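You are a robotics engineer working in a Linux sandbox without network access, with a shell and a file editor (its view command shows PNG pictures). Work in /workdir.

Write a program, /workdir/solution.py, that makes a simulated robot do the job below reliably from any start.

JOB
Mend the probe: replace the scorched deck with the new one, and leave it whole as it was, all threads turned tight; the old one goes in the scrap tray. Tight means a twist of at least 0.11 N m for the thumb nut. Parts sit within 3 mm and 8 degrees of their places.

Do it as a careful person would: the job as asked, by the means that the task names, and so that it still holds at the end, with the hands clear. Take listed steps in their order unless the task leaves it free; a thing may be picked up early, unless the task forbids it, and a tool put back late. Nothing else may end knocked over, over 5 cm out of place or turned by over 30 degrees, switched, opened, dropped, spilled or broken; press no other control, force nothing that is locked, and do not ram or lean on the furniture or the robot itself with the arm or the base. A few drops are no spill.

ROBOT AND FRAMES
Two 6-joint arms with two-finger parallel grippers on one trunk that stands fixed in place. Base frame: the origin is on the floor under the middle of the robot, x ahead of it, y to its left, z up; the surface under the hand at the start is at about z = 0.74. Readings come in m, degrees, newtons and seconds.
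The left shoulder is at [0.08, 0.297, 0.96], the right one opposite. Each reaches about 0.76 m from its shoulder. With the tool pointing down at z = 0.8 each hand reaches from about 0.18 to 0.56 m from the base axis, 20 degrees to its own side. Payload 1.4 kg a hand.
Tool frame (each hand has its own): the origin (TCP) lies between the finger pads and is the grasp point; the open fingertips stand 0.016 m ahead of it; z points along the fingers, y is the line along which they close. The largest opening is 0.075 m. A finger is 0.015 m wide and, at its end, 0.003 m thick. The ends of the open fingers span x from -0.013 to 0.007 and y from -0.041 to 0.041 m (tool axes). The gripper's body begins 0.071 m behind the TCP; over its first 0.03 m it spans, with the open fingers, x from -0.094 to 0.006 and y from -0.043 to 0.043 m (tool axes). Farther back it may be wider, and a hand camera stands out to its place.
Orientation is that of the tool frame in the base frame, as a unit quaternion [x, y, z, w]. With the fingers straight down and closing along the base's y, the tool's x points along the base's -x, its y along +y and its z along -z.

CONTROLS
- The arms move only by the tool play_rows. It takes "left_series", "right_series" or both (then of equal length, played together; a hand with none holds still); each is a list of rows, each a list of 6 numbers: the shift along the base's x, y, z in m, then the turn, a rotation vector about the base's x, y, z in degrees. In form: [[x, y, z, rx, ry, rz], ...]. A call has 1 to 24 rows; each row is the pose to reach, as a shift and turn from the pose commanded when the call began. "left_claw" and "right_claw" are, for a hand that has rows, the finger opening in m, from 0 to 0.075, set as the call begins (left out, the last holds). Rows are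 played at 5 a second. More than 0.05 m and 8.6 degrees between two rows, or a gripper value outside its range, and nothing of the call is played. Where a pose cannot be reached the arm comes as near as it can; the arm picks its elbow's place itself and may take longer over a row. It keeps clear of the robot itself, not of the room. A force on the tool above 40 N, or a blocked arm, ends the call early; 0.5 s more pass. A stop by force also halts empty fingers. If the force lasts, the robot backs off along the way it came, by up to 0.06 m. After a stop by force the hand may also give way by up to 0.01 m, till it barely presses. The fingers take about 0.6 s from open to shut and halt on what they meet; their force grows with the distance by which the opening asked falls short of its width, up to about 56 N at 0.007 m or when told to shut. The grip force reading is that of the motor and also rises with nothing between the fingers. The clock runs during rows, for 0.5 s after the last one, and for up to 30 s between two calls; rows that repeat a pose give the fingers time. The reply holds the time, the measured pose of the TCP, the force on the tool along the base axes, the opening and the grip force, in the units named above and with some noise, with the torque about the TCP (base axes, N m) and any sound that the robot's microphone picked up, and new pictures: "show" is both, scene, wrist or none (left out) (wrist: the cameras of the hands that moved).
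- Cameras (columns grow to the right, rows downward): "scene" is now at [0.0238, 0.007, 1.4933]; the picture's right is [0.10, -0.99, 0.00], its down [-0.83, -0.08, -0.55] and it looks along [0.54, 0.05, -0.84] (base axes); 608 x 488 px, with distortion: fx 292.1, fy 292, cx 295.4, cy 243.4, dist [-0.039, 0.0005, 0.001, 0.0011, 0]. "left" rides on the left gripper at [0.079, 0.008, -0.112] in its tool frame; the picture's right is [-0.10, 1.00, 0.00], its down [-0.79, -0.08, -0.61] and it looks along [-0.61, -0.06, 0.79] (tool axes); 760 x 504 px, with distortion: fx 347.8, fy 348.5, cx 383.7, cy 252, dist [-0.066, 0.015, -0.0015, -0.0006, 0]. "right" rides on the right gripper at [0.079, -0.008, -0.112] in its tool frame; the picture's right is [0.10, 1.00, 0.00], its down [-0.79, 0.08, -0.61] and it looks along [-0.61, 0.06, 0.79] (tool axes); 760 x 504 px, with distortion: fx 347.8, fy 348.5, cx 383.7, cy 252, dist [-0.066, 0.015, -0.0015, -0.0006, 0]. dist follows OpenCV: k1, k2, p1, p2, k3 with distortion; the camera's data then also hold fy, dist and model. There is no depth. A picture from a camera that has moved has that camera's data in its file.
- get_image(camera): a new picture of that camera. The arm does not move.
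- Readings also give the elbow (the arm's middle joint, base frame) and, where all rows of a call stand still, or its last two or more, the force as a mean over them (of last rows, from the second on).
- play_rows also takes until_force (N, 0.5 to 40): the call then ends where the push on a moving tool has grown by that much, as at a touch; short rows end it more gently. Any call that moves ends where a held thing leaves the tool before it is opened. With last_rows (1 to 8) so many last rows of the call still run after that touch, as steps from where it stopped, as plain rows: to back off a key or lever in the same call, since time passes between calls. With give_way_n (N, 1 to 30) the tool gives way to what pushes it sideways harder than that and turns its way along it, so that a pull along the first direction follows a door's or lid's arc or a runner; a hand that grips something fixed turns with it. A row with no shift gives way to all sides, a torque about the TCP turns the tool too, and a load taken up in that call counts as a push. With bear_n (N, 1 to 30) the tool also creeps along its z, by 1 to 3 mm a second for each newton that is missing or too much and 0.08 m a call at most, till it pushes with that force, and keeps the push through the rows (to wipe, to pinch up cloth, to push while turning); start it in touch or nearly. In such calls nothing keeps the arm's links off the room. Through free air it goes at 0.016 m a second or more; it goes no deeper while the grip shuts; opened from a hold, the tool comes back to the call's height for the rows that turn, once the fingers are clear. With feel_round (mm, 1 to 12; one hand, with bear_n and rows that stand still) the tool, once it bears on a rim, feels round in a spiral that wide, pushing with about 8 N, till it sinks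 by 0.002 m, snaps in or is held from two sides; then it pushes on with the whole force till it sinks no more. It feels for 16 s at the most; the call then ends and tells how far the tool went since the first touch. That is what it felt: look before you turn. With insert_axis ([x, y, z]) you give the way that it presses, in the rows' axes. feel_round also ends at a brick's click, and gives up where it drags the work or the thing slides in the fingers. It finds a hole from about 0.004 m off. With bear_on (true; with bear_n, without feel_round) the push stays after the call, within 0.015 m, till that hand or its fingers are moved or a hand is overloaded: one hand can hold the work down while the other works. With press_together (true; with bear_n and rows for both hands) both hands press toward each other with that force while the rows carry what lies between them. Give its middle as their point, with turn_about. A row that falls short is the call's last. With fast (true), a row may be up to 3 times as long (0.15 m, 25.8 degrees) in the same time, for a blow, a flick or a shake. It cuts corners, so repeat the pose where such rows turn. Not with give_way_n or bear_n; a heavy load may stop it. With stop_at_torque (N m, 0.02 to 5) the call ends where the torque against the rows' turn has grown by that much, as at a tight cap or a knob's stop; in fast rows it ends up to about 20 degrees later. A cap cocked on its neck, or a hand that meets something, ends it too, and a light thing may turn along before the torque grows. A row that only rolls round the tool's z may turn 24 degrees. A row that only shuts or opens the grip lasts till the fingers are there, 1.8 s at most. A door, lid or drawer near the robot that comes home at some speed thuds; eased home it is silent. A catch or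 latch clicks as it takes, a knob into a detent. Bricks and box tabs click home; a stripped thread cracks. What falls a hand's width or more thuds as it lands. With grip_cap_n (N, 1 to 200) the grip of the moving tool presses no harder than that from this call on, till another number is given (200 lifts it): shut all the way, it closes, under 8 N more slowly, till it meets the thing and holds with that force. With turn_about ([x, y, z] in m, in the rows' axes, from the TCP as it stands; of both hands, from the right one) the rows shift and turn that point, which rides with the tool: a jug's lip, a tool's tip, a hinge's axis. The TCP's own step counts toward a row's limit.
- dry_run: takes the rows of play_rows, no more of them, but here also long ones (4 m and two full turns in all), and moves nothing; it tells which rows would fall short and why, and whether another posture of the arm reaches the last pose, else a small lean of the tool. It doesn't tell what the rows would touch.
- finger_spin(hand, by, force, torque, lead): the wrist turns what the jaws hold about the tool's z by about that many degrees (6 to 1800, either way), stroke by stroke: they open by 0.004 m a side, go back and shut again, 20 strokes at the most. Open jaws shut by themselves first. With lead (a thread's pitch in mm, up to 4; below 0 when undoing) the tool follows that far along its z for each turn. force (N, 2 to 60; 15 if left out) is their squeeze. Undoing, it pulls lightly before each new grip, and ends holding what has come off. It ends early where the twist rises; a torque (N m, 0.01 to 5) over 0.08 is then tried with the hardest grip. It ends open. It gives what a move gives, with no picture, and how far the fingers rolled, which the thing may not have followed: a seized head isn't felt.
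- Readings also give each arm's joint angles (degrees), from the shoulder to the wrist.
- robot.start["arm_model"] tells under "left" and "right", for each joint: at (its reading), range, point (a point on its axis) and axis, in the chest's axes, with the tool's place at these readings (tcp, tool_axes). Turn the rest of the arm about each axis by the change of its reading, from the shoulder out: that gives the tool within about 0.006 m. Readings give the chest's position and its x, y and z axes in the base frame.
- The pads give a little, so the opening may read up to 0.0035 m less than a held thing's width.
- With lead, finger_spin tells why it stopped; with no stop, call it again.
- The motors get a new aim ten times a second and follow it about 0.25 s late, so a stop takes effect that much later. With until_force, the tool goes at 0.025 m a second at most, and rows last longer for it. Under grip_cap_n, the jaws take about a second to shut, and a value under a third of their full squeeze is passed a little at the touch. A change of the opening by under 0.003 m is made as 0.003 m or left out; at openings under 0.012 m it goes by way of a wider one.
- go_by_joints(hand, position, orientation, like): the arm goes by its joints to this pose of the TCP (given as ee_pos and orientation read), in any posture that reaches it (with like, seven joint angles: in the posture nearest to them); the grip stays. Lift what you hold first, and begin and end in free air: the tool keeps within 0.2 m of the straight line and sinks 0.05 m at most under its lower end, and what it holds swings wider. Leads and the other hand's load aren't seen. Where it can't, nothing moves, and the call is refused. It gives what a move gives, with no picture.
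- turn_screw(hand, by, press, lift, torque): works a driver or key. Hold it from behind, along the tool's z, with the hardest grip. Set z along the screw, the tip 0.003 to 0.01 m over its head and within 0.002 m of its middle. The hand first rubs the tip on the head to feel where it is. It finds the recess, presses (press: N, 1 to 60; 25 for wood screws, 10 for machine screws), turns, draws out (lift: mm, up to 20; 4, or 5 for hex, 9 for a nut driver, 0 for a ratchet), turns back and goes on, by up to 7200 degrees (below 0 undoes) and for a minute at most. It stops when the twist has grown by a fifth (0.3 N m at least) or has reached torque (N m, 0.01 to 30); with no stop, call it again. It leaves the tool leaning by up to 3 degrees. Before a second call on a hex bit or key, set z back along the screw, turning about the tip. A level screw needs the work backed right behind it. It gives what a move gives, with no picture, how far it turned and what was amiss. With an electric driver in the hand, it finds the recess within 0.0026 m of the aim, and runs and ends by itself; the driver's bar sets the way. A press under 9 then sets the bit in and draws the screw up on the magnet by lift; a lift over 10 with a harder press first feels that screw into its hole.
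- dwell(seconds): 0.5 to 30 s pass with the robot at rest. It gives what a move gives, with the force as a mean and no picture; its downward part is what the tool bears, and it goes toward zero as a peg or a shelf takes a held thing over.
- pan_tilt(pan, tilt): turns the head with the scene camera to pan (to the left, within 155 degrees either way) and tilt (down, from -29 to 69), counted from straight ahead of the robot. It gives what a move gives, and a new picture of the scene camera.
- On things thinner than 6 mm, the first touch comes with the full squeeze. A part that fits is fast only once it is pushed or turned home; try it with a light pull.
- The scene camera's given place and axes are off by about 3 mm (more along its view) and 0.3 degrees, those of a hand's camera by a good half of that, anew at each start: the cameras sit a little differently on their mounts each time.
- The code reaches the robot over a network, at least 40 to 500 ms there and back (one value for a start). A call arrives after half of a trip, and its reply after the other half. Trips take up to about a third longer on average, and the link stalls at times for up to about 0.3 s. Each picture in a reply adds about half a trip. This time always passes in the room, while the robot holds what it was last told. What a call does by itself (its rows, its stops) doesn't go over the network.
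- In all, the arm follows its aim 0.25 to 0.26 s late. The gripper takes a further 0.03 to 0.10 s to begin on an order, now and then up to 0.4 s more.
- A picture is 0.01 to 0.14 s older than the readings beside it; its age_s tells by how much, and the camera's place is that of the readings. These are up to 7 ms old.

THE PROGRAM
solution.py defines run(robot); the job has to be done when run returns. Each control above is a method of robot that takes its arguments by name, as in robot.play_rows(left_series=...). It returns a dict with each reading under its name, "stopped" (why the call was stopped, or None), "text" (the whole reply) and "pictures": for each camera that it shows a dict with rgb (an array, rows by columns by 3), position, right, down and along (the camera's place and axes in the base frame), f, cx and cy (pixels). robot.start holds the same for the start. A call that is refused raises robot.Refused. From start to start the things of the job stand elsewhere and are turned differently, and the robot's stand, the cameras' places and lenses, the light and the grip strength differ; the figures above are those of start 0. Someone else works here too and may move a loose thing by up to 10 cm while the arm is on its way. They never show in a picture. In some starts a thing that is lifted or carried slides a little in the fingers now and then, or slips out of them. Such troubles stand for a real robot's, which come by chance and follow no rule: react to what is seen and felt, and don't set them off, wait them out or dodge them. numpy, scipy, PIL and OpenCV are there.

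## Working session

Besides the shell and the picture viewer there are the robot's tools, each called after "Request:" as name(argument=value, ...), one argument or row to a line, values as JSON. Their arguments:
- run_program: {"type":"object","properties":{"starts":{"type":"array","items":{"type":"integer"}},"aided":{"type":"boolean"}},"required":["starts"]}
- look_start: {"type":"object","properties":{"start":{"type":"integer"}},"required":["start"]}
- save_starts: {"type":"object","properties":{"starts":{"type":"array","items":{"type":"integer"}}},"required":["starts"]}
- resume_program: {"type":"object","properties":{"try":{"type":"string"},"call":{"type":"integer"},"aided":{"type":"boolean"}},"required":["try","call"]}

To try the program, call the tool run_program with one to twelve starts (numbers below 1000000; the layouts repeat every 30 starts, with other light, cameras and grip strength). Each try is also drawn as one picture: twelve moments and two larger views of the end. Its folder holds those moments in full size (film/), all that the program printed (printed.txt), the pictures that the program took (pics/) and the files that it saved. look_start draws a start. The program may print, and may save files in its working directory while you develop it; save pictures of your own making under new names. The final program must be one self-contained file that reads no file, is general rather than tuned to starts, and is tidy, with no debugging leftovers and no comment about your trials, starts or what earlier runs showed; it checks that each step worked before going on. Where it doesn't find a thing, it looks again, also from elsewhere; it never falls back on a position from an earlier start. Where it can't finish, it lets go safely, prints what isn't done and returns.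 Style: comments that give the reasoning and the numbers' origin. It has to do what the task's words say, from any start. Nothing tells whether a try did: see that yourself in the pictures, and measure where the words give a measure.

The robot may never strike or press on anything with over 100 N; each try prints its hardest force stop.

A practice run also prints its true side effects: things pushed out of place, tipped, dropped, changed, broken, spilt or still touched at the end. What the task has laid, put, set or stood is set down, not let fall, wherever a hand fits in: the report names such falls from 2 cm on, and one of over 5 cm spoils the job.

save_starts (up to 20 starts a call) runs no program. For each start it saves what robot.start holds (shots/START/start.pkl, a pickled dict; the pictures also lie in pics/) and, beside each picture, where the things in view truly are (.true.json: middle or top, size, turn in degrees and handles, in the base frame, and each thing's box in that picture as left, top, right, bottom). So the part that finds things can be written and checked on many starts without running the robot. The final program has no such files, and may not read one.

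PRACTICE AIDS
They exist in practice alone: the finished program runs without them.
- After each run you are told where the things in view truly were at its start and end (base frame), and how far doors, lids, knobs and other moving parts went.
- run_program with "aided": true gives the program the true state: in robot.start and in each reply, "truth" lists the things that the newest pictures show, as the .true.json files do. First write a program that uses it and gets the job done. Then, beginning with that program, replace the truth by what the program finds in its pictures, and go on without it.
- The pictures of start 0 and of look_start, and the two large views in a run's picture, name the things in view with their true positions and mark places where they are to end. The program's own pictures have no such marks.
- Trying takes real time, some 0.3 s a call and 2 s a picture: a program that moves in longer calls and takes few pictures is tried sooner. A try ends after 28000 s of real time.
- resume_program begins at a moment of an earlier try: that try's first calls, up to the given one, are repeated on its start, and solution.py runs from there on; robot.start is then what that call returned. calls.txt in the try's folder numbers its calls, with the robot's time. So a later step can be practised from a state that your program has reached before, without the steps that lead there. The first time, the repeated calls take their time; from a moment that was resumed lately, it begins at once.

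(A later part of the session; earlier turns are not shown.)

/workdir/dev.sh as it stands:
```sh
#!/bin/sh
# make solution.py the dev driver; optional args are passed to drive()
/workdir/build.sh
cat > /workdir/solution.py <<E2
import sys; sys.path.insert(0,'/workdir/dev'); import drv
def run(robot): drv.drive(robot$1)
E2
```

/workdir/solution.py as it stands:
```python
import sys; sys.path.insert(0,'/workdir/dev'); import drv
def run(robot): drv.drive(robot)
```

```bash
cd /workdir && sed -n 271,520p src/g_job.py; cat dev/drv.py dev/release.py build.sh
```

```text
        log("   slide %.0f" % (height * 1e3), (arm.p - p) * 1e3, arm.force)
        if look:
            self.see_held(arm, view)
            if self.see_probe(view) > 0.003:
                raise Trouble(f"the probe comes up with the {arm.held.name}")
        return arm.p[2] - p[2]

    def wiggle(self, heading):
        """Circle round the rod, barely bearing down, so that a rim that has caught on a deck slips off it."""
        arm = self.worker
        p, R = arm.holding(at(self.probe.p), heading)
        middle = np.r_[p[:2], arm.p[2] - 0.001]
        arm.play(arm.lead(arm.path((middle + turned(yaw) @ [0.002, 0, 0], R) for yaw in range(0, 361, 60))))

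    def take_off(self, part):
        log("OFF", part.name)
        arm, heading = self.worker, self.worker.bearing(self.probe.p)
        part.p, R = at(self.probe.p, part.seat), orient(heading, part.pitch)
        p = grip_point(part, part.p, R)

        def look(view):
            if part is self.old:  # soot hides its edges and its marks, so go by the base and the other decks
                self.locate(arm, view, self.probe, 0.015)
                part.p, part.R = at(self.probe.p, part.seat), turned(self.decks[0].home)
            else:
                self.locate(arm, view, part, 0.015, part.seat)

        look(self.travel(arm, np.r_[p[:2], max(p[2] + 0.035, TABLE + 0.15)], R, opening=part.opening, look=True))
        # Under these two lies something at least as wide, which the fingertips must not catch.
        self.close_on(arm, part, R, look, 0.002 * (part in (self.lid, self.old)))
        if part is self.lid and arm.p[2] < grip_point(part, part.p, R)[2]:
            self.release(arm)
            self.stack.append(part)
            raise Trouble("the fingers may have caught the shell too")
        if part is not self.nut and part.home is None:
            part.home = yaw_of(part.R)
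        try:
            heights = np.linspace(part.seat + 0.008, ROD_TOP + 0.008, int((ROD_TOP - part.seat) / 0.035) + 2)
            for height in heights:
                self.slide(height, heading, 0.008, look=True)
        except Trouble:
            if part is self.nut and arm.opening > part.width - 0.005:  # it is still on the thread
                self.slide(part.seat - 0.002, heading)
                self.release(arm)
                self.stack.append(part)
            raise

    def onto_probe(self, part):
        """The goal of a part that is to go on: held as it came off, and so turned that the wrist has room."""
        def goal(arm, pitch, twist):
            swing = 0 if part.home is None else abs(wrap(part.home - twist - arm.bearing(self.probe.p)))
            return swing / 45 if arm is self.worker and abs(pitch - part.pitch) < 5 and swing < 75 else np.inf
        return goal

    def put_on(self, part):
        arm = self.fetch(part, self.onto_probe(part))
        log("ON", part.name)
        heading = arm.bearing(self.probe.p) if part.home is None else part.home - arm.held_as()[1]
        mouth = self.decks[-1].seat + self.decks[-1].face if part is self.shell else ROD_TOP
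        view = self.travel(arm, *arm.holding(at(self.probe.p, ROD_TOP + 0.02), heading), look=True)
        self.see_held(arm, view)
        self.see_probe(view)
        for _ in range(6):
            for _ in range(3):
                arm.settle(*arm.holding(at(self.probe.p, mouth + 0.003), heading), 0.0008)
                view = arm.hold(look=True)
                self.see_held(arm, view)
                self.see_probe(view)
                log("   off", (part.p - at(self.probe.p, mouth)) * 1e3)
                if apart(part.p, self.probe.p) < 0.001:
                    break
            if self.slide(mouth - 0.007, heading) < 0.003:
                break
            self.slide(mouth + 0.01, heading, look=True)
        else:
            raise Trouble(f"the {part.name} does not go over the rod")
        if part.keyed:
            heading = part.home - arm.held_as()[1]
            for turn in (0, 4, -4, 8, -8, 12, -12):  # the key hole has 2 degrees of play each way
                self.slide(KEY_TOP + 0.003, heading + turn, 0.008)
                if self.slide(KEY_TOP - 0.007, heading + turn) < 0.003:
                    heading += turn
                    break
            else:
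                self.slide(ROD_TOP + 0.01, heading, 0.008, look=True)
                self.park(arm, self.onto_probe(part))  # on the table its key hole is looked for anew
                raise Trouble(f"the {part.name} does not take the key rod")
        height = arm.carried()[0][2] - TABLE
        for level in np.linspace(height, part.seat - 0.003, int(abs(height - part.seat) / 0.015) + 2)[1:]:
            for _ in range(3):
                if self.slide(level, heading, 0.006) < 0.006:
                    break
                self.wiggle(heading)
            else:
                raise Trouble(f"the {part.name} sticks")
        self.release(arm)
        self.stack.append(part)
        if part.keyed:
            self.key_at(yaw_of(part.R))
        view = arm.go(np.r_[arm.p[:2], max(TABLE + 0.15, arm.p[2] + 0.03)], look=True)
        if self.locate(arm, view, part, 0.012, part.seat) > 0.004:
            raise Trouble(f"the {part.name} is not down on its seat")

    def key_at(self, yaw):
        for deck in (self.new, *self.decks):
            deck.home = yaw

    def remove(self, part):
        if part in self.stack:
            if part is self.nut:
                self.unscrew()
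            self.take_off(part)
        if part is not self.old and self.worker.held is part:
            self.park(self.worker, self.onto_probe(part))
            if part.keyed:  # on the probe the rod may have hidden its key hole; on the table it is in plain sight
                part.home = self.worker.bearing(self.probe.p) + yaw_of(part.R) - heading_of(self.worker.R)
        if part is self.decks[0]:  # all decks sit on one key rod: take the middle one of the three yaws
            self.key_at(min((deck.home for deck in self.decks),
                            key=lambda yaw: sum(abs(wrap(deck.home - yaw)) for deck in self.decks)))

    def refit(self, part):
        if part in self.stack:  # it fell down the rod or was let go too high: take it up again
            self.take_off(part)
        self.put_on(part)

    # ----- The two decks

    def bring_near(self):
        """Stand the new deck where it can be taken for the probe, while there is still room to move."""
        goal = self.onto_probe(self.new)
        grip = self.new in self.on_table and self.best_grip(self.new, self.new.p, 0, goal)
        if not grip or grip[0] > 1.5:
            self.park(self.fetch(self.new, anyhow), goal)

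    def tray_drop(self, arm, pitch):
        """The cheapest (cost, place in the tray's frame, swing) to stand the old deck in the tray."""
        def surcharge(offset, swing):
            p = at(self.tray.p + self.tray.R @ offset, self.tray.floor)
            return hindrance(arm, self.old, p, swing, pitch, self.others(self.old), self.old.width + 0.01)

        return cheapest([(norm(offset) / 0.04 + abs(swing) / 90, offset, swing) for swing in SWINGS[:5]
                         for offset in MM * lattice([-26, -13, 0, 13, 26], [-11, 0, 11], [0])], surcharge) or [np.inf]

    def tray_drops(self):
        return {(arm, pitch): self.tray_drop(arm, pitch)[0] for arm in self.arms for pitch in (self.old.pitch, *PITCHES)}

    def scrap(self):
        old, tray, drops = self.old, self.tray, self.tray_drops()
        if old in self.on_table and tray.contains(old):
            return
        arm = self.fetch(old, lambda arm, pitch, twist: drops[arm, min((old.pitch, *PITCHES), key=lambda p: abs(p - pitch))])
        for look in (True, False):
            _, *drop = self.tray_drop(arm, arm.held_as()[0])
            if not drop:
                raise Trouble("the scrap tray is out of reach")
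            p = at(tray.p + tray.R @ drop[0], tray.floor)
            heading = arm.bearing(p) + drop[1]
            log("SCRAP", arm.side, drop, p * 1e3)
            if look:
                view = self.travel(arm, *arm.holding(p + 0.06 * UP, heading), look=True)
            else:
                view = arm.go(*arm.holding(p + 0.035 * UP, heading), look=True)
            self.see_held(arm, view)
            self.locate(arm, view, tray)
        self.set_down(arm, at(tray.p + tray.R @ drop[0], tray.floor), heading, old.width + 0.01)
        if not tray.contains(old):
            raise Trouble("the scorched deck is not in the tray")

    # ----- All in order

    def recover(self, trouble):
        """Take stock after a step has failed: what has left the fingers, and where things are now."""
        lost = [trouble.thing] if isinstance(trouble, Lost) else []
        reply = self.robot.dwell(seconds=1)
        for arm in self.arms:
            arm.read(reply)
        if self.hands_together:
            self.part_hands()
        for arm in self.arms:
            part, arm.watched = arm.held, None
            if part is not None and arm.opening < part.width - 0.005:
                self.release(arm)
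                if part is not self.probe and apart(part.p, self.probe.p) < 0.006:
                    self.stack.append(part)
                else:
                    part.p = at(part.p)
                    self.on_table.append(part)
                    lost.append(part)
            if arm.held is self.probe:
                p = arm.carried()[0]
                self.lower_probe(arm, self.spot if p[2] > TABLE + 0.03 else at(p))
            arm.rise(self.travel_height(arm))
        for thing in lost:
            self.search(self.probe if thing in self.stack else thing)

    def attempt(self, step, *arguments):
        """Each step starts from the state that it finds, so it can simply be tried again."""
        trouble = None
        for _ in range(6):
            try:
                if trouble is not None:
                    self.recover(trouble)
                return step(*arguments)
            except (Trouble, self.robot.Refused) as error:
                trouble = error
                print(f"Trouble: {trouble}")
                log("TROUBLE", trouble)
        raise Trouble(str(trouble))

    def steps(self):
        upper = [*self.decks, self.shell, self.lid, self.nut]
        yield "find the probe, the new deck and the tray", self.find_things
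        yield "choose a place to work", self.choose_spot
        yield "bring the probe near", self.move_probe, self.spot
        yield "measure the arm's errors", self.calibrate
        yield "look over the table", self.survey, []
        yield "lay the new deck ready", self.bring_near
        for part in [*upper[::-1], self.old]:
            yield f"take off the {part.name}", self.remove, part
        yield "put the scorched deck in the tray", self.scrap
        for part in [self.new, *upper]:
            yield f"put on the {part.name}", self.refit, part
        yield "screw the nut down", self.screw_down
        yield "tighten the nut", self.tighten
        yield "put the probe back", self.move_probe, self.origin

    def finish(self):
        """Put down whatever is still held, and take the hands away."""
        for arm in self.arms:
            with suppress(Trouble, self.robot.Refused):
                self.recover(None)
                if arm.held is not None:
                    self.park(arm, anyhow)
            with suppress(Trouble, self.robot.Refused):
                self.rest(arm)


def run(robot):
    job = Job(robot)
    for task, *step in job.steps():
        log("STEP", task)
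        try:
            job.attempt(*step)
        except Trouble as trouble:
            print(f"Not done: could not {task} ({trouble}), nor what comes after it.")
            break
    else:
        print("Done: the new deck is in, the nut is tight and the scorched deck is in the tray.")
    job.finish()
"""dev driver: logs to files, dumps states for resuming"""
import sys,pickle,time,os,gzip,glob,traceback,numpy as np,cv2
sys.path.insert(0,'/workdir/dev')
import main as M
from main import *
np.set_printoptions(precision=2,suppress=True,linewidth=200)
class S: job=None;base=0;calls=0;t=0;T={};n=0;w0=time.time();fresh=set()
NAMES={'probe':'probe base','shell':'probe shell','lid':'probe lid','nut':'thumb nut'}
def log(*a):
    with open('log.txt','a') as f: print('[%d %.0f]'%(S.calls,S.t),*a,file=f)
def truth(*names):
    return [(t['centre'][2],t['yaw']) for n,t in S.T.items() if any(k in n for k in names) and n in S.fresh]
def draw(v,f,size=320,pad=14,tag=''):
    e=f.edges
    if e.count<12: return np.zeros((size,size,3),np.uint8)
    uv=e.uv;c=(uv.min(0)+uv.max(0))/2;h=(uv.max(0)-uv.min(0)).max()/2+pad;z=size/2/h
    A=np.array([[z,0,size/2-z*c[0]],[0,z,size/2-z*c[1]]]);im=cv2.warpAffine(np.clip((v.img/255)**.7*255,0,255).astype(np.uint8),A,(size,size),flags=cv2.INTER_CUBIC)
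    for p,m in zip(uv,getattr(e,'met',np.zeros(len(uv)))): cv2.circle(im,tuple(np.round(A@np.r_[p,1]).astype(int).tolist()),1,(0,255,255) if m else (255,0,255),-1)
    cv2.putText(im,'%s %.2f'%(tag,f.good),(3,14),0,.45,(255,255,0),1);return im
def note(view,fit,tag,guess):
    S.n+=1;os.makedirs('v',exist_ok=True)
    name=tag.split(' ',1)[-1] if ' ' in tag else 'probe';t=S.T.get(NAMES.get(name,name));tr=''
    if fit is not None and t is not None and t['name'] in S.fresh and tag!='nut':
        foot=np.r_[t['centre'][:2],t['foot_top_z'][0]];tr='| true err %s'%((fit.p-foot)*1e3).round(0)+' yaw %.0f tilt %s'%(wrap(yaw_of(fit.R)-t['yaw']),t['tilt'])
    if fit is None: log('    #%d'%S.n,tag,'NONE')
    else:
        log('    #%d'%S.n,tag,(fit.p*1e3).round(1),'d',None if guess is None else ((fit.p-guess)*1e3).round(1),'tilt %.1f yaw %.0f good %.2f share %.2f'%(tilt_of(fit.R),yaw_of(fit.R),fit.good,fit.edges.share),tr)
        cv2.imwrite('v/%03d.jpg'%S.n,draw(view,fit,tag='%d %s'%(S.n,tag))[...,::-1])
    d=dict(view.__dict__);d['img']=(S.calls,view.img[::40,::40].astype(np.uint8));d['blocked']=view.blocked>0
    d['meta']=dict(good=fit and fit.good,stack=[p.name for p in S.job.stack] if S.job else None,true=t if tr else None)
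    pickle.dump((d,tag,guess,fit and (fit.p,fit.R)),gzip.open('v/%03d.pkl'%S.n,'wb',1))
def load_view(path):
    d,tag,guess,pose=pickle.load(gzip.open(path));v=View.__new__(View);v.__dict__.update(d)
    if isinstance(v.img,tuple):
        c,small=v.img;ims=(cv2.imread(p)[...,::-1] for p in sorted(glob.glob(os.path.dirname(path)+'/../pics/*.png'),key=lambda p:abs(int(os.path.basename(p).split('_')[0])-c-1)))
        v.img=next(im for im in ims if im[::40,::40].shape==small.shape and (im[::40,::40]==small).all())
    v.img=v.img.astype(np.float32);v.blocked=v.blocked.astype(np.float32);return v,tag,guess,pose
M.log,M.note,M.truth=log,note,truth
class Robot:
    def __init__(s,robot): s._r=robot;s.start=robot.start;s.Refused=robot.Refused;s._see(robot.start)
    def _see(s,r):
        S.t=r.get('time_s',S.t)
        if r.get('pictures'): S.fresh=set()
        for t in r.get('truth',[]) if r.get('pictures') else []:
            if 'centre' in t: S.T[t['name']]=t;S.fresh.add(t['name'])
    def __getattr__(s,n):
        f=getattr(s._r,n)
        def g(**kw):
            S.calls+=1
            try: r=f(**kw)
            except s.Refused as e: log('REFUSED',n,e);raise
            s._see(r)
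            ex=[l[:200] for l in r.get('text','').split('\n') if l and not l.startswith(('left','right','chest','head','time_s')) and 'picture' not in l.lower()]
            if ex and n=='play_rows' or r.get('stopped'): log('   !!',ex,r.get('stopped'))
            with open('calls.pkl','ab') as fo: pickle.dump((S.calls,n,kw,{k:v for k,v in r.items() if k not in('pictures','text')}),fo)
            return r
        return g
def dump(job,k):
    rb=job.robot;job.robot=None;keep=[a.reply for a in job.arms]
    for a in job.arms: a.robot=a.reply=None
    os.makedirs('st',exist_ok=True);pickle.dump((job,S.calls,S.n),open('st/%d.pkl'%k,'wb'));job.robot=rb
    for a,r in zip(job.arms,keep): a.robot,a.reply=rb,r
def drive(robot,resume=None,stop=None):
    robot=Robot(robot);first=0
    if resume:
        first=resume[1];job,S.calls,S.n=pickle.load(open('/workdir/runs/%s/st/%d.pkl'%resume,'rb'));job.robot=robot
        for a in job.arms: a.robot=robot;a.read(robot.start)
    else: job=Job(robot)
    S.job=job
    try:
        for k,(task,*step) in enumerate(job.steps()):
            if k<first: continue
            if stop is not None and k>=stop: print('stopped at',k,task);return job
            dump(job,k);log('STEP',k,task,'wall %.0f'%(time.time()-S.w0))
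            try: job.attempt(*step)
            except Trouble as e: print('Not done',k,task,e);break
        else: print('Done t',S.t,'wall %.0f'%(time.time()-S.w0))
        job.finish()
    except Exception: log(traceback.format_exc());print(traceback.format_exc()[-600:])
    return job
"""src/*.py -> solution.py without the dev hooks"""
import glob,re,ast
text=''.join(open(f).read() for f in sorted(glob.glob('/workdir/src/*.py')))
lines=[l for l in text.split('\n') if not re.match(r'\s*(log|note)\(',l)]
out='\n'.join(lines)
out=re.sub(r'\n{4,}','\n\n\n',out).rstrip('\n')+'\n'
ast.parse(out)
assert not re.search(r'\b(log|note|truth)\(',out.replace('np.log(','')),re.findall(r'.*\b(?:log|note|truth)\(.*',out)
open('/workdir/solution.py','w').write(out)
print(len(out.split('\n')),'lines; longest',max(map(len,out.split('\n'))))
#!/bin/sh
cat /workdir/src/*.py > /workdir/dev/main.py
```

```bash
cd /workdir && ./dev.sh && cat dev/sm.py
```

```text
import sys,re,glob,collections,numpy as np
for d in sorted(sum([glob.glob('/workdir/runs/%s*'%a) for a in sys.argv[1:]],[])):
    print('==',d[14:]);low=collections.defaultdict(list);tw=[]
    for l in open(d+'/log.txt'):
        m=re.search(r'#(\d+) (.*?) \[.*? d \[(.*?)\] tilt ([\d.]+).*good ([\d.]+) share ([\d.]+)',l)
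        if m:
            dd=np.array(m.group(3).split(),float);tag=m.group(2);g=float(m.group(5))
            if g<.6: low[tag].append('%s:%.2f'%(m.group(1),g))
            if tag.startswith('held') and (np.abs(dd).max()>2.5 or float(m.group(4))>3.5) or tag.startswith('locate') and np.abs(dd).max()>12: print('  ',l[:150].rstrip())
        if re.search('TROUBLE|!!|SURPR|REFUSED|Traceback|Error',l): print('  ',l[:170].rstrip())
        if ' twist ' in l: tw.append(l.split()[4])
    print('   low',dict(low));print('   twist',len(tw),tw[-6:])
```

Request:
run_program(
  starts=[1,4,7,8,9,10],
  aided=true,
)

```text
start 1: the program ran to its end; ended at 814 s after 450 calls; force stops 0; side effects: none; picture: runs/028_start1/film.png
truly, at the start (base frame, m): probe base middle [0.52, 0.193, 0.802], turned -100.0 degrees; new deck middle [0.492, 0.113, 0.749], turned 103.0 degrees; camera deck middle [0.52, 0.193, 0.797], turned -100.0 degrees; compass deck middle [0.52, 0.193, 0.815], turned -100.0 degrees; radio deck middle [0.52, 0.193, 0.833], turned -100.0 degrees; probe shell middle [0.52, 0.193, 0.806], turned -100.0 degrees; probe lid middle [0.52, 0.193, 0.847], turned -100.0 degrees; thumb nut middle [0.52, 0.193, 0.859], turned -100.0 degrees; scorched deck middle [0.52, 0.193, 0.779], turned -100.0 degrees; scrap tray top [0.55, -0.04, 0.744], turned -90.0 degrees; main spar middle [0.54, 0.447, 0.759], turned 0.0 degrees; scrap tray middle [0.55, -0.04, 0.752], turned -90.0 degrees; rear spar middle [0.54, 0.483, 0.758], turned 0.0 degrees; spar rest middle [0.54, 0.465, 0.747], turned 0.0 degrees; servo rib middle [0.468, 0.544, 0.761], turned -90.0 degrees
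truly, at the end (base frame, m): probe base middle [0.5, 0.207, 0.802], turned 10.0 degrees; new deck middle [0.499, 0.207, 0.779], turned 10.0 degrees; camera deck middle [0.499, 0.207, 0.797], turned 9.0 degrees; compass deck middle [0.5, 0.207, 0.815], turned 10.0 degrees; radio deck middle [0.5, 0.207, 0.833], turned 10.0 degrees; probe shell middle [0.499, 0.207, 0.806], turned 2.0 degrees; probe lid middle [0.499, 0.207, 0.847], turned 9.0 degrees; thumb nut middle [0.5, 0.207, 0.859], turned -140.0 degrees; scorched deck middle [0.55, -0.04, 0.753], turned -105.0 degrees; scrap tray top [0.55, -0.04, 0.744], turned -90.0 degrees; servo rib middle [0.468, 0.544, 0.761], turned -90.0 degrees; wing rib middle [0.467, 0.597, 0.76], turned -90.0 degrees; rear spar middle [0.54, 0.483, 0.758], turned 0.0 degrees; wing rib middle [0.472, 0.634, 0.762], turned -90.0 degrees; rib holder middle [0.472, 0.605, 0.748], turned -90.0 degrees; main spar middle [0.54, 0.447, 0.759], turned 0.0 degrees
Trouble: the probe comes up with the nut
Done t 807.2 wall 1341

start 4: the program ran to its end; ended at 846 s after 407 calls; force stops 0; side effects: none; picture: runs/028_start4/film.png
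truly, at the start (base frame, m): probe base middle [0.494, 0.092, 0.802], turned -41.0 degrees; new deck middle [0.502, 0.2, 0.749], turned -144.0 degrees; camera deck middle [0.494, 0.092, 0.797], turned -41.0 degrees; compass deck middle [0.494, 0.092, 0.815], turned -41.0 degrees; radio deck middle [0.494, 0.092, 0.833], turned -41.0 degrees; probe shell middle [0.494, 0.092, 0.806], turned -41.0 degrees; probe lid middle [0.494, 0.092, 0.847], turned -41.0 degrees; thumb nut middle [0.494, 0.092, 0.859], turned -41.0 degrees; scorched deck middle [0.494, 0.092, 0.779], turned -41.0 degrees; scrap tray top [0.46, -0.069, 0.744], turned -82.0 degrees; scrap tray middle [0.46, -0.069, 0.752], turned -82.0 degrees
truly, at the end (base frame, m): probe base middle [0.499, 0.102, 0.802], turned 53.0 degrees; new deck middle [0.499, 0.101, 0.779], turned 52.0 degrees; camera deck middle [0.499, 0.101, 0.797], turned 53.0 degrees; compass deck middle [0.499, 0.101, 0.815], turned 53.0 degrees; radio deck middle [0.499, 0.101, 0.833], turned 53.0 degrees; probe shell middle [0.5, 0.101, 0.806], turned 54.0 degrees; probe lid middle [0.5, 0.101, 0.847], turned 53.0 degrees; thumb nut middle [0.499, 0.102, 0.859], turned -105.0 degrees; scorched deck middle [0.46, -0.072, 0.753], turned 4.0 degrees; scrap tray top [0.462, -0.072, 0.744], turned -82.0 degrees; servo rib middle [0.568, 0.494, 0.761], turned -90.0 degrees; wing rib middle [0.567, 0.547, 0.76], turned -90.0 degrees; wing rib middle [0.571, 0.584, 0.762], turned -90.0 degrees; wing rib middle [0.563, 0.621, 0.759], turned -90.0 degrees; rib holder middle [0.572, 0.555, 0.748], turned -90.0 degrees; rear spar middle [0.64, 0.433, 0.758], turned 0.0 degrees
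Trouble: the left arm was stopped: stopped in row 6 (left hand): the held thing left the tool; the commanded pose is now the measured one
Done t 839.2 wall 1220

start 7: the program ran to its end; ended at 729 s after 403 calls; force stops 0; side effects: none; picture: runs/028_start7/film.png
truly, at the start (base frame, m): probe base middle [0.454, 0.276, 0.802], turned -84.0 degrees; new deck middle [0.362, 0.147, 0.749], turned -118.0 degrees; camera deck middle [0.455, 0.276, 0.797], turned -84.0 degrees; compass deck middle [0.454, 0.276, 0.815], turned -84.0 degrees; radio deck middle [0.454, 0.276, 0.833], turned -84.0 degrees; probe shell middle [0.454, 0.276, 0.806], turned -84.0 degrees; probe lid middle [0.455, 0.276, 0.847], turned -84.0 degrees; thumb nut middle [0.454, 0.276, 0.859], turned -84.0 degrees; scorched deck middle [0.455, 0.276, 0.779], turned -84.0 degrees; scrap tray top [0.55, 0.06, 0.744], turned -90.0 degrees; scrap tray middle [0.55, 0.06, 0.752], turned -90.0 degrees; main spar middle [0.54, 0.547, 0.759], turned 0.0 degrees; rear spar middle [0.54, 0.583, 0.758], turned 0.0 degrees; servo rib middle [0.468, 0.644, 0.761], turned -90.0 degrees
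truly, at the end (base frame, m): probe base middle [0.466, 0.283, 0.802], turned -50.0 degrees; new deck middle [0.466, 0.283, 0.779], turned -50.0 degrees; camera deck middle [0.466, 0.284, 0.797], turned -48.0 degrees; compass deck middle [0.466, 0.284, 0.815], turned -49.0 degrees; radio deck middle [0.466, 0.284, 0.833], turned -50.0 degrees; probe shell middle [0.466, 0.283, 0.806], turned -50.0 degrees; probe lid middle [0.466, 0.283, 0.847], turned -50.0 degrees; thumb nut middle [0.466, 0.283, 0.859], turned -63.0 degrees; scorched deck middle [0.55, 0.061, 0.753], turned -107.0 degrees; scrap tray top [0.55, 0.06, 0.744], turned -90.0 degrees; main spar middle [0.54, 0.547, 0.759], turned 0.0 degrees; servo rib middle [0.468, 0.644, 0.761], turned -90.0 degrees; rear spar middle [0.54, 0.583, 0.758], turned 0.0 degrees; wing rib middle [0.467, 0.697, 0.76], turned -90.0 degrees; spar rest middle [0.54, 0.565, 0.747], turned 0.0 degrees; rib holder middle [0.472, 0.705, 0.748], turned -90.0 degrees
Done t 723.0 wall 1208

start 8: the program ran to its end; ended at 808 s after 382 calls; force stops 0; side effects: none; picture: runs/028_start8/film.png
truly, at the start (base frame, m): probe base middle [0.461, 0.229, 0.802], turned -179.0 degrees; new deck middle [0.301, 0.181, 0.749], turned -120.0 degrees; camera deck middle [0.461, 0.229, 0.797], turned -179.0 degrees; compass deck middle [0.461, 0.229, 0.815], turned -179.0 degrees; radio deck middle [0.461, 0.229, 0.833], turned -179.0 degrees; probe shell middle [0.461, 0.229, 0.806], turned -179.0 degrees; probe lid middle [0.461, 0.229, 0.847], turned -179.0 degrees; thumb nut middle [0.461, 0.229, 0.859], turned -179.0 degrees; scorched deck middle [0.461, 0.229, 0.779], turned -179.0 degrees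; scrap tray top [0.585, 0.107, 0.744], turned 88.0 degrees; scrap tray middle [0.585, 0.107, 0.752], turned 88.0 degrees; main spar middle [0.59, 0.497, 0.759], turned 0.0 degrees; rear spar middle [0.59, 0.533, 0.758], turned 0.0 degrees
truly, at the end (base frame, m): probe base middle [0.458, 0.237, 0.802], turned -107.0 degrees; new deck middle [0.458, 0.236, 0.779], turned -107.0 degrees; camera deck middle [0.459, 0.237, 0.797], turned -108.0 degrees; compass deck middle [0.458, 0.237, 0.815], turned -107.0 degrees; radio deck middle [0.459, 0.236, 0.833], turned -108.0 degrees; probe shell middle [0.459, 0.237, 0.806], turned -107.0 degrees; probe lid middle [0.459, 0.236, 0.847], turned -107.0 degrees; thumb nut middle [0.458, 0.237, 0.859], turned -101.0 degrees; scorched deck middle [0.583, 0.105, 0.753], turned -180.0 degrees; scrap tray top [0.585, 0.107, 0.744], turned 88.0 degrees; servo rib middle [0.518, 0.594, 0.761], turned -90.0 degrees; wing rib middle [0.517, 0.647, 0.76], turned -90.0 degrees; rear spar middle [0.59, 0.533, 0.758], turned 0.0 degrees; main spar middle [0.59, 0.497, 0.759], turned 0.0 degrees; wing rib middle [0.521, 0.684, 0.762], turned -90.0 degrees; rib holder middle [0.522, 0.655, 0.748], turned -90.0 degrees
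Done t 800.6 wall 1131

start 9: the program ran to its end; ended at 847 s after 469 calls; force stops 0; side effects: none; picture: runs/028_start9/film.png
truly, at the start (base frame, m): probe base middle [0.539, 0.153, 0.802], turned -121.0 degrees; new deck middle [0.567, 0.047, 0.749], turned -49.0 degrees; camera deck middle [0.539, 0.153, 0.797], turned -121.0 degrees; compass deck middle [0.539, 0.153, 0.815], turned -121.0 degrees; radio deck middle [0.539, 0.153, 0.833], turned -121.0 degrees; probe shell middle [0.539, 0.153, 0.806], turned -121.0 degrees; probe lid middle [0.539, 0.153, 0.847], turned -121.0 degrees; thumb nut middle [0.539, 0.153, 0.859], turned -121.0 degrees; scorched deck middle [0.539, 0.153, 0.779], turned -121.0 degrees; scrap tray top [0.566, -0.081, 0.744], turned -176.0 degrees; scrap tray middle [0.566, -0.081, 0.752], turned -176.0 degrees; main spar middle [0.64, 0.397, 0.759], turned 0.0 degrees; rear spar middle [0.64, 0.433, 0.758], turned 0.0 degrees; servo rib middle [0.568, 0.494, 0.761], turned -90.0 degrees; spar rest middle [0.64, 0.415, 0.747], turned 0.0 degrees
truly, at the end (base frame, m): probe base middle [0.518, 0.154, 0.802], turned -110.0 degrees; new deck middle [0.517, 0.155, 0.779], turned -110.0 degrees; camera deck middle [0.517, 0.154, 0.797], turned -108.0 degrees; compass deck middle [0.518, 0.154, 0.815], turned -109.0 degrees; radio deck middle [0.518, 0.154, 0.833], turned -110.0 degrees; probe shell middle [0.518, 0.154, 0.806], turned -113.0 degrees; probe lid middle [0.517, 0.154, 0.847], turned -110.0 degrees; thumb nut middle [0.518, 0.154, 0.859], turned 176.0 degrees; scorched deck middle [0.565, -0.085, 0.753], turned -162.0 degrees; scrap tray top [0.566, -0.081, 0.744], turned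 -176.0 degrees; servo rib middle [0.568, 0.494, 0.761], turned -90.0 degrees; wing rib middle [0.567, 0.547, 0.76], turned -90.0 degrees; wing rib middle [0.572, 0.584, 0.762], turned -90.0 degrees; wing rib middle [0.564, 0.621, 0.759], turned -90.0 degrees; rib holder middle [0.572, 0.555, 0.748], turned -90.0 degrees; rear spar middle [0.64, 0.433, 0.758], turned 0.0 degrees
Trouble: the left arm was stopped: stopped in row 5 (left hand): the held thing left the tool; the commanded pose is now the measured one
Done t 840.3 wall 1208

start 10: the program ran to its end; ended at 911 s after 392 calls; force stops 0; side effects: none; picture: runs/028_start10/film.png
truly, at the start (base frame, m): probe base middle [0.559, 0.286, 0.802], turned -137.0 degrees; new deck middle [0.4, 0.199, 0.749], turned -44.0 degrees; camera deck middle [0.559, 0.286, 0.797], turned -137.0 degrees; compass deck middle [0.559, 0.286, 0.815], turned -137.0 degrees; radio deck middle [0.559, 0.286, 0.833], turned -137.0 degrees; probe shell middle [0.559, 0.286, 0.806], turned -137.0 degrees; probe lid middle [0.559, 0.286, 0.847], turned -137.0 degrees; thumb nut middle [0.559, 0.286, 0.859], turned -137.0 degrees; scorched deck middle [0.559, 0.286, 0.779], turned -137.0 degrees; scrap tray top [0.496, -0.015, 0.744], turned -175.0 degrees; scrap tray middle [0.496, -0.015, 0.752], turned -175.0 degrees; main spar middle [0.59, 0.497, 0.759], turned 0.0 degrees; rear spar middle [0.59, 0.533, 0.758], turned 0.0 degrees; servo rib middle [0.518, 0.594, 0.761], turned -90.0 degrees; spar rest middle [0.59, 0.515, 0.747], turned 0.0 degrees; wing rib middle [0.517, 0.647, 0.76], turned -90.0 degrees
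truly, at the end (base frame, m): probe base middle [0.561, 0.296, 0.802], turned -61.0 degrees; new deck middle [0.56, 0.297, 0.779], turned -62.0 degrees; camera deck middle [0.56, 0.296, 0.797], turned -62.0 degrees; compass deck middle [0.56, 0.296, 0.815], turned -62.0 degrees; radio deck middle [0.561, 0.296, 0.833], turned -62.0 degrees; probe shell middle [0.56, 0.296, 0.806], turned -65.0 degrees; probe lid middle [0.561, 0.297, 0.847], turned -61.0 degrees; thumb nut middle [0.561, 0.296, 0.859], turned 81.0 degrees; scorched deck middle [0.496, -0.012, 0.753], turned 125.0 degrees; scrap tray top [0.496, -0.015, 0.744], turned -175.0 degrees; servo rib middle [0.518, 0.594, 0.761], turned -90.0 degrees; wing rib middle [0.517, 0.647, 0.76], turned -90.0 degrees; rear spar middle [0.59, 0.533, 0.758], turned 0.0 degrees; main spar middle [0.59, 0.497, 0.759], turned 0.0 degrees; wing rib middle [0.522, 0.684, 0.762], turned -90.0 degrees; rib holder middle [0.522, 0.655, 0.748], turned -90.0 degrees
Trouble: the scorched deck is not where it was
Done t 902.5 wall 1208
```

```bash
cd /workdir && python3 dev/sm.py 028
```

```text
== 028_start1
   [6 13]     #1 locate probe [505.9 198.9 734.3] d [-19.4   3.7  -5.7] tilt 5.2 yaw 0 good 0.90 share 0.81 | true err [-14.   6.  -6.] yaw 100 tilt 0
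   [13 24]     #6 held probe [346.7 259.8 747.9] d [ 4.9 -0.8  0.2] tilt 0.9 yaw 0 good 0.88 share 0.91 | true err [25. -2. -0.] yaw 99 tilt 1
   [24 53]     #12 locate new deck [519.1 106.6 741.7] d [22.8 -8.3  1.7] tilt 0.3 yaw 0 good 0.97 share 1.00 | true err [27. -6.  2.] yaw -103 tilt 0
   [70 166] TROUBLE the probe comes up with the nut
   low {'probe': ['53:0.58', '87:0.57'], 'locate nut': ['71:0.56'], 'held shell': ['85:0.58', '90:0.54']}
   twist 36 ['0.125', '0.170', '0.140', '0.155', '0.205', '0.240']
== 028_start10
   [15 33]     #6 held probe [341.5 348.5 746.6] d [ 4.  -0.   0.3] tilt 0.3 yaw 0 good 0.86 share 0.92 | true err [-7. -2.  1.] yaw 137 tilt 0
   [106 276]     #83 held radio deck [332.8 500.8 755.4] d [-0.   0.  -3.4] tilt 1.5 yaw -16 good 0.84 share 0.83 | true err [-7.  1.  2.] yaw 90 tilt 2
   [136 341]     #117 held camera deck [288.1 170.3 754.6] d [-0.2  0.2 -4.5] tilt 1.7 yaw -80 good 0.85 share 0.85 | true err [-9. -4.  2.] yaw 91 tilt
   [157 389] TROUBLE the scorched deck is not where it was
   [160 395]     #137 locate scorched deck [300.9 646.5 742.4] d [-47.3  69.   -1.5] tilt 0.1 yaw 0 good 0.84 share 0.81 | true err [-7.  4.  2.] yaw 98
   [280 643]     #226 held shell [337.9 350.1 879.3] d [ 1.4  0.5 -3. ] tilt 0.7 yaw -0 good 0.70 share 0.79 | true err [-7. -1.  1.] yaw 136 tilt 1
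   [376 877]     #288 held probe [327.7 349.  746.6] d [-2.9  0.3  0.5] tilt 2.3 yaw -86 good 0.90 share 0.89 | true err [-9. -2.  2.] yaw 57 tilt 2
   low {'probe': ['53:0.53'], 'locate scorched deck': ['135:0.17', '136:0.17']}
   twist 6 ['0.070', '0.125', '0.140', '0.180', '0.175', '0.215']
== 028_start4
   [6 14]     #1 locate probe [506.3  90.2 741.7] d [14.7  0.8  1.7] tilt 3.7 yaw -0 good 0.93 share 1.00 | true err [12. -2.  2.] yaw 41 tilt 0
   [13 27]     #6 held probe [314.6 172.5 747.1] d [ 4.2 -2.1  0.1] tilt 0.2 yaw 0 good 0.84 share 0.92 | true err [-6. -7.  0.] yaw 41 tilt 0
   [91 230]    !! ['stopped in row 6 (left hand): the held thing left the tool; the commanded pose is now the measured one'] stopped in row 6 (left hand): the held thing lef
   [91 230] TROUBLE the left arm was stopped: stopped in row 6 (left hand): the held thing left the tool; the commanded pose is now the measured one
   [282 583]     #224 held shell [301.  179.6 843.6] d [-3.6  1.6  0.8] tilt 2.2 yaw 0 good 0.62 share 0.77 | true err [-10.  -5.   3.] yaw 24 tilt 2
   low {'probe': ['57:0.55', '65:0.58', '75:0.58', '240:0.59'], 'held shell': ['71:0.56', '78:0.59', '80:0.58', '218:0.51', '220:0.51', '222:0.57', '226:0.59', '228:0.55', '230:0.57'], 'base': ['284:0.59']}
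   twist 7 ['0.095', '0.145', '0.155', '0.150', '0.210', '0.205']
== 028_start7
   [163 329]     #146 locate scrap tray [536.   54.3 744.5] d [-15.8  -5.4   4.5] tilt 0.6 yaw 90 good 0.94 share 0.62 | true err [-14.  -6.   4.] yaw 18
   [169 339]     #151 locate new deck [348.3 141.3 740.4] d [-12.5  -6.3   0.4] tilt 0.6 yaw -0 good 0.97 share 1.00 | true err [-14.  -6.   0.] yaw 118
   low {}
   twist 26 ['0.095', '0.085', '0.125', '0.150', '0.185', '0.230']
== 028_start8
   [13 26]     #6 held probe [350.1 320.1 748.3] d [ 2.9 -1.2  0.3] tilt 0.9 yaw 0 good 0.89 share 0.89 | true err [ 6. -2.  0.] yaw 178 tilt 1
   [366 778]     #276 held probe [343.9 316.1 745.9] d [-2.7 -0.6  0.1] tilt 2.1 yaw -72 good 0.94 share 0.89 | true err [ 2. -3.  1.] yaw 108 tilt 2
   low {}
   twist 6 ['0.110', '0.120', '0.165', '0.165', '0.195', '0.190']
== 028_start9
   [196 395]     #164 locate new deck [363.3  27.8 741.2] d [ 46.  -36.5   1. ] tilt 0.1 yaw 0 good 0.97 share 1.00 | true err [-1.  6.  1.] yaw 60 tilt
   [198 400]    SURPRISE 43 [-5.18  4.62 -0.94 -0.36 -1.6 ]
   [399 726]    !! ['stopped in row 5 (left hand): the held thing left the tool; the commanded pose is now the measured one'] stopped in row 5 (left hand): the held thing le
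   [399 726] TROUBLE the left arm was stopped: stopped in row 5 (left hand): the held thing left the tool; the commanded pose is now the measured one
   low {}
   twist 18 ['0.090', '0.145', '0.160', '0.185', '0.185', '0.280']
```

View /workdir/runs/028_start1/film.png

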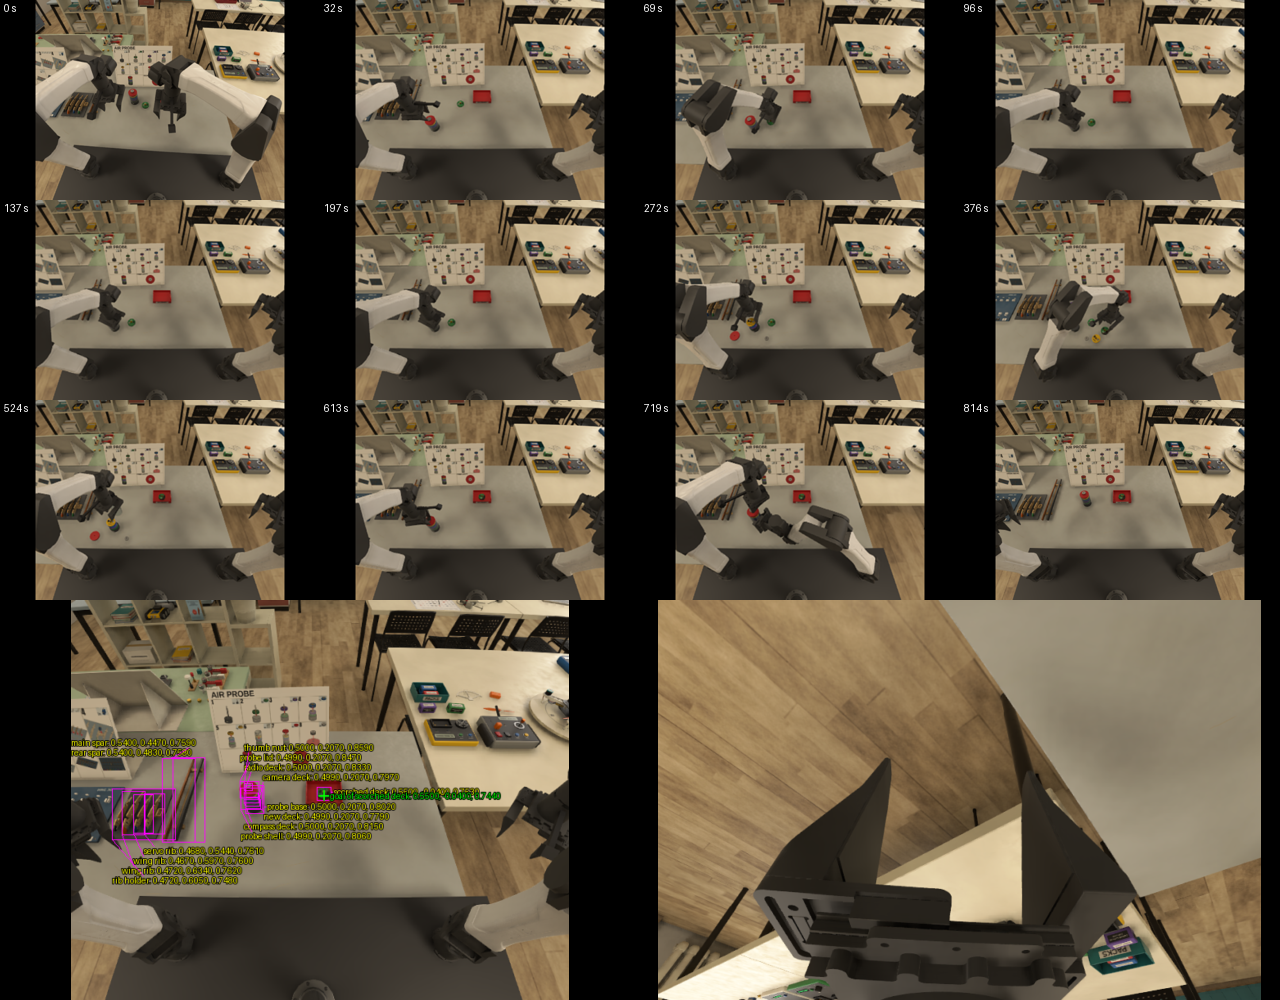

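```bash
cd /workdir && grep -n -B14 -A14 "TROUBLE" runs/028_start1/log.txt | cut -c1-170
```

```text
78-[60 151]    RISE 5.41
79-[60 151] OFF nut
80-[62 156]     #46 locate nut [340.6 261.1 859.5] d [-2.1  2.3  2.5] tilt 0.1 yaw -0 good 0.81 share 1.00 | true err [22. -1.  3.] yaw 103 tilt 0
81-[63 157]     #47 locate nut [341.2 261.4 859.4] d [ 0.6  0.3 -0.1] tilt 0.2 yaw 0 good 0.86 share 1.00 | true err [22. -1.  2.] yaw 103 tilt 0
82-[65 159]     #48 locate nut [342.6 260.7 857.6] d [ 1.3 -0.7 -1.7] tilt 0.5 yaw -0 good 0.86 share 1.00 | true err [24. -1.  1.] yaw 103 tilt 0
83-[66 161]    shut nut [ 2.62 -0.48 -0.26] 0.023
84-[66 161]     #49 held nut [343.  260.6 856.8] d [ 0.8 -0.6  0. ] tilt 0.5 yaw -0 good 0.84 share 0.67 | true err [24. -1. -0.] yaw 103 tilt 0
85-[67 163]    slide 125 [-1.29  0.25 -6.71] [-0.3  0.8 -3.9]
86-[67 163]     #50 held nut [341.1 259.  858.3] d [-0.1 -0.   0. ] tilt 0.9 yaw 0 good 0.89 share 0.67 | true err [23. -3.  0.] yaw 103 tilt 0
87-[67 163]     #51 probe [340.2 259.2 741.2] d [-2.5  0.5  1.2] tilt 0.3 yaw 0 good 0.84 share 0.85 | true err [22. -3.  0.] yaw 98 tilt 0
88-[68 164]    slide 132 [-1.32  0.5  -5.16] [-0.4  0.5 -5.2]
89-[68 164]     #52 held nut [338.4 259.8 867.2] d [-0.3  0.1  0.4] tilt 0.9 yaw 0 good 0.86 share 0.67 | true err [22. -2.  1.] yaw 103 tilt 0
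90-[68 164]     #53 probe [338.7 259.7 746.2] d [-1.6  0.4  6.2] tilt 0.4 yaw -0 good 0.58 share 0.84 | true err [23. -2. -4.] yaw 98 tilt 0
91-[69 165]    slide 115 [1.15 0.86 2.16] [1.5 0.6 3.7]
92:[70 166] TROUBLE the probe comes up with the nut
93-[73 173]     #54 lid [339.5 259.1 740.3] d [ 0.8 -0.5  0.3] tilt 0.2 yaw -0 good 0.89 share 0.97 | true err [23. -3.  0.] yaw 98 tilt 0
94-[73 173]     #55 nut [340.  258.7 744.9] d [ 0.6 -0.4  4.7] tilt 0.2 yaw -0 good 0.90 share 1.00 
95-[73 173]    RISE 4.67
96-[77 183]     #56 lid [340.2 258.7 739.8] d [ 0.7 -0.4 -0.2] tilt 0.3 yaw 0 good 0.85 share 0.88 | true err [24. -3. -0.] yaw 98 tilt 0
97-[77 183]     #57 nut [340.  258.6 745.5] d [-0.2 -0.1  5.7] tilt 0.3 yaw 0 good 0.88 share 1.00 
98-[77 183]    RISE 5.74
99-[79 190]     #58 lid [340.5 258.8 739.6] d [ 0.3  0.1 -0.4] tilt 0.0 yaw -0 good 0.83 share 0.88 | true err [25. -3. -0.] yaw 98 tilt 0
100-[79 190]     #59 nut [340.9 258.5 745.1] d [ 0.3 -0.3  5.5] tilt 0.0 yaw -0 good 0.92 share 1.00 
101-[79 190]    RISE 5.49
102-[81 197]     #60 lid [340.3 259.  739.6] d [-0.3  0.3 -0.4] tilt 0.1 yaw -0 good 0.84 share 0.89 | true err [24. -3. -0.] yaw 98 tilt 0
103-[81 197]     #61 nut [340.6 258.8 745.1] d [ 0.3 -0.3  5.5] tilt 0.1 yaw 0 good 0.98 share 1.00 
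104-[81 197]    RISE 5.45
105-[81 197] OFF nut
106-[83 202]     #62 locate nut [338.1 260.9 859.7] d [-2.2  1.8  2.7] tilt 0.2 yaw 0 good 0.81 share 1.00 | true err [22. -1.  3.] yaw 177 tilt 0
```

```bash
cd /workdir && for r in 4 9; do grep -n -B8 -A12 "TROUBLE" runs/028_start$r/log.txt | cut -c1-160; echo; done
```

```text
110-[88 225]     #63 held shell [304.5 177.4 770.6] d [ 0.4 -0.1  0.2] tilt 0.4 yaw 0 good 0.62 share 0.78 | true err [-8. -8.  1.] yaw 24 tilt 0
111-[89 226]    slide 38 [ 0.31 -0.12 -1.38] [ 1.8 -0.8 -0.7]
112-[89 226]     #64 held shell [304.4 178.6 776.7] d [-0.   0.   0.1] tilt 0.4 yaw -0 good 0.65 share 0.78 | true err [-9. -6.  2.] yaw 24 tilt 0
113-[89 226]     #65 probe [304.6 178.2 740.5] d [ 0.6 -0.8  0.5] tilt 0.3 yaw -0 good 0.58 share 0.99 | true err [-8. -6.  0.] yaw 24 tilt 0
114-[90 228]    slide 69 [-1.    0.14 -2.07] [-0.2 -0.2 -1.4]
115-[90 228]     #66 held shell [303.  178.  807.5] d [-0.4  0.   0.2] tilt 0.5 yaw 0 good 0.61 share 0.78 | true err [-9. -7.  1.] yaw 24 tilt 0
116-[90 228]     #67 probe [303.7 177.8 740.2] d [-0.9 -0.4  0.2] tilt 0.2 yaw 0 good 0.64 share 1.00 | true err [-9. -6.  0.] yaw 24 tilt 0
117-[91 230]    !! ['stopped in row 6 (left hand): the held thing left the tool; the commanded pose is now the measured one'] stopped in row 6 (left hand): the 
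118:[91 230] TROUBLE the left arm was stopped: stopped in row 6 (left hand): the held thing left the tool; the commanded pose is now the measured one
119-[96 237] OFF shell
120-[97 239]     #68 locate shell [303.  178.9 770.3] d [-0.7  1.2  0.3] tilt 0.6 yaw -0 good 0.72 share 1.00 | true err [-8. -6.  0.] yaw 25 tilt 0
121-[98 240]     #69 locate shell [303.4 179.1 770.3] d [ 0.4  0.2 -0. ] tilt 0.5 yaw -0 good 0.66 share 1.00 | true err [-8. -6.  0.] yaw 25 tilt 0
122-[100 243]     #70 locate shell [303.8 179.1 770.1] d [ 0.3 -0.  -0.2] tilt 0.4 yaw -0 good 0.67 share 1.00 | true err [-7. -6.  0.] yaw 25 tilt 0
123-[101 246]    shut shell [ 2.05 -0.12 -0.16] 0.0576
124-[101 246]     #71 held shell [303.1 178.2 770.7] d [-0.1 -1.   0.5] tilt 0.3 yaw -0 good 0.56 share 0.78 | true err [-8. -6.  1.] yaw 24 tilt 0
125-[102 247]    slide 38 [-0.71  0.39 -1.97] [-0.4  0.  -1.7]
126-[102 247]     #72 held shell [302.7 178.  775.9] d [ 0.1 -0.2 -0.1] tilt 0.3 yaw -0 good 0.66 share 0.78 | true err [-8. -6.  1.] yaw 24 tilt 0
127-[102 247]     #73 probe [304.  178.  740.2] d [0.3 0.3 0.2] tilt 0.2 yaw -0 good 0.61 share 1.00 | true err [-9. -6.  0.] yaw 24 tilt 0
128-[103 249]    slide 69 [-0.14  0.51 -1.31] [-0.1 -0.2 -2.3]
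129-[103 249]     #74 held shell [303.3 178.6 808.3] d [-0.3  0.3  0.3] tilt 0.3 yaw -0 good 0.60 share 0.78 | true err [-9. -5.  1.] yaw 24 tilt 0
130-[103 249]     #75 probe [303.8 179.1 739.9] d [-0.2  1.  -0.1] tilt 0.1 yaw -0 good 0.58 share 1.00 | true err [-9. -5. -0.] yaw 24 tilt 0

481-[393 717]     #290 nut [322.9 206.1 740.6] d [ 0.4 -0.1  1. ] tilt 0.2 yaw -0 good 1.00 share 1.00 
482-[393 717]    RISE 1.04
483-[397 722]     #291 lid [322.9 206.2 739.6] d [ 0.5 -0.1 -0.4] tilt 0.2 yaw -0 good 0.89 share 0.88 | true err [ 6.  1. -0.] yaw 119 tilt 0
484-[397 722]     #292 nut [323.3 206.  740.5] d [ 0.4 -0.1  0.9] tilt 0.2 yaw -0 good 0.98 share 1.00 
485-[397 722]    RISE 0.89
486-[398 724]    shut probe [ 0.32 -0.19 -0.67] 0.0222
487-[398 724]     #293 held probe [322.5 206.2 739.7] d [-0.6  0.2 -0.3] tilt 0.3 yaw 0 good 0.86 share 0.90 | true err [ 6.  1. -0.] yaw 119 tilt 0
488-[399 726]    !! ['stopped in row 5 (left hand): the held thing left the tool; the commanded pose is now the measured one'] stopped in row 5 (left hand): the
489:[399 726] TROUBLE the left arm was stopped: stopped in row 5 (left hand): the held thing left the tool; the commanded pose is now the measured one
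490-[404 734]     #294 locate probe [312.7 209.1 739.9] d [-10.6   0.9  -0.1] tilt 0.3 yaw 0 good 0.91 share 1.00 | true err [ 6.  1. -0.] yaw 119 tilt 0
491-[405 738]     #295 lid [312.5 211.1 739.8] d [-0.2  2.1 -0.1] tilt 0.1 yaw -0 good 0.93 share 0.95 | true err [ 5.  3. -0.] yaw 119 tilt 0
492-[405 738]     #296 nut [313.  211.  740.6] d [ 0.4 -0.2  0.8] tilt 0.1 yaw -0 good 0.98 share 1.00 
493-[405 738]    RISE 0.78
494-[406 739]     #297 lid [312.6 211.  739.8] d [ 0.1 -0.1 -0.2] tilt 0.1 yaw -0 good 0.92 share 0.93 | true err [ 6.  3. -0.] yaw 119 tilt 0
495-[406 739]     #298 nut [313.1 210.8 740.5] d [ 0.5 -0.2  0.7] tilt 0.1 yaw -0 good 0.98 share 1.00 
496-[406 739]    RISE 0.74
497-[409 743]     #299 lid [312.6 210.4 739.8] d [-0.1 -0.6 -0.2] tilt 0.1 yaw -0 good 0.92 share 0.88 | true err [ 6.  2. -0.] yaw 119 tilt 0
498-[409 743]     #300 nut [313.1 210.2 740.5] d [ 0.5 -0.2  0.6] tilt 0.1 yaw 0 good 0.92 share 1.00 
499-[409 743]    RISE 0.64
500-[410 745]    shut probe [0.63 0.01 1.07] 0.0222
501-[410 745]     #301 held probe [312.3 210.  740.1] d [0.1 0.1 0.4] tilt 0.5 yaw 0 good 0.91 share 0.89 | true err [5. 1. 0.] yaw 119 tilt 0
```

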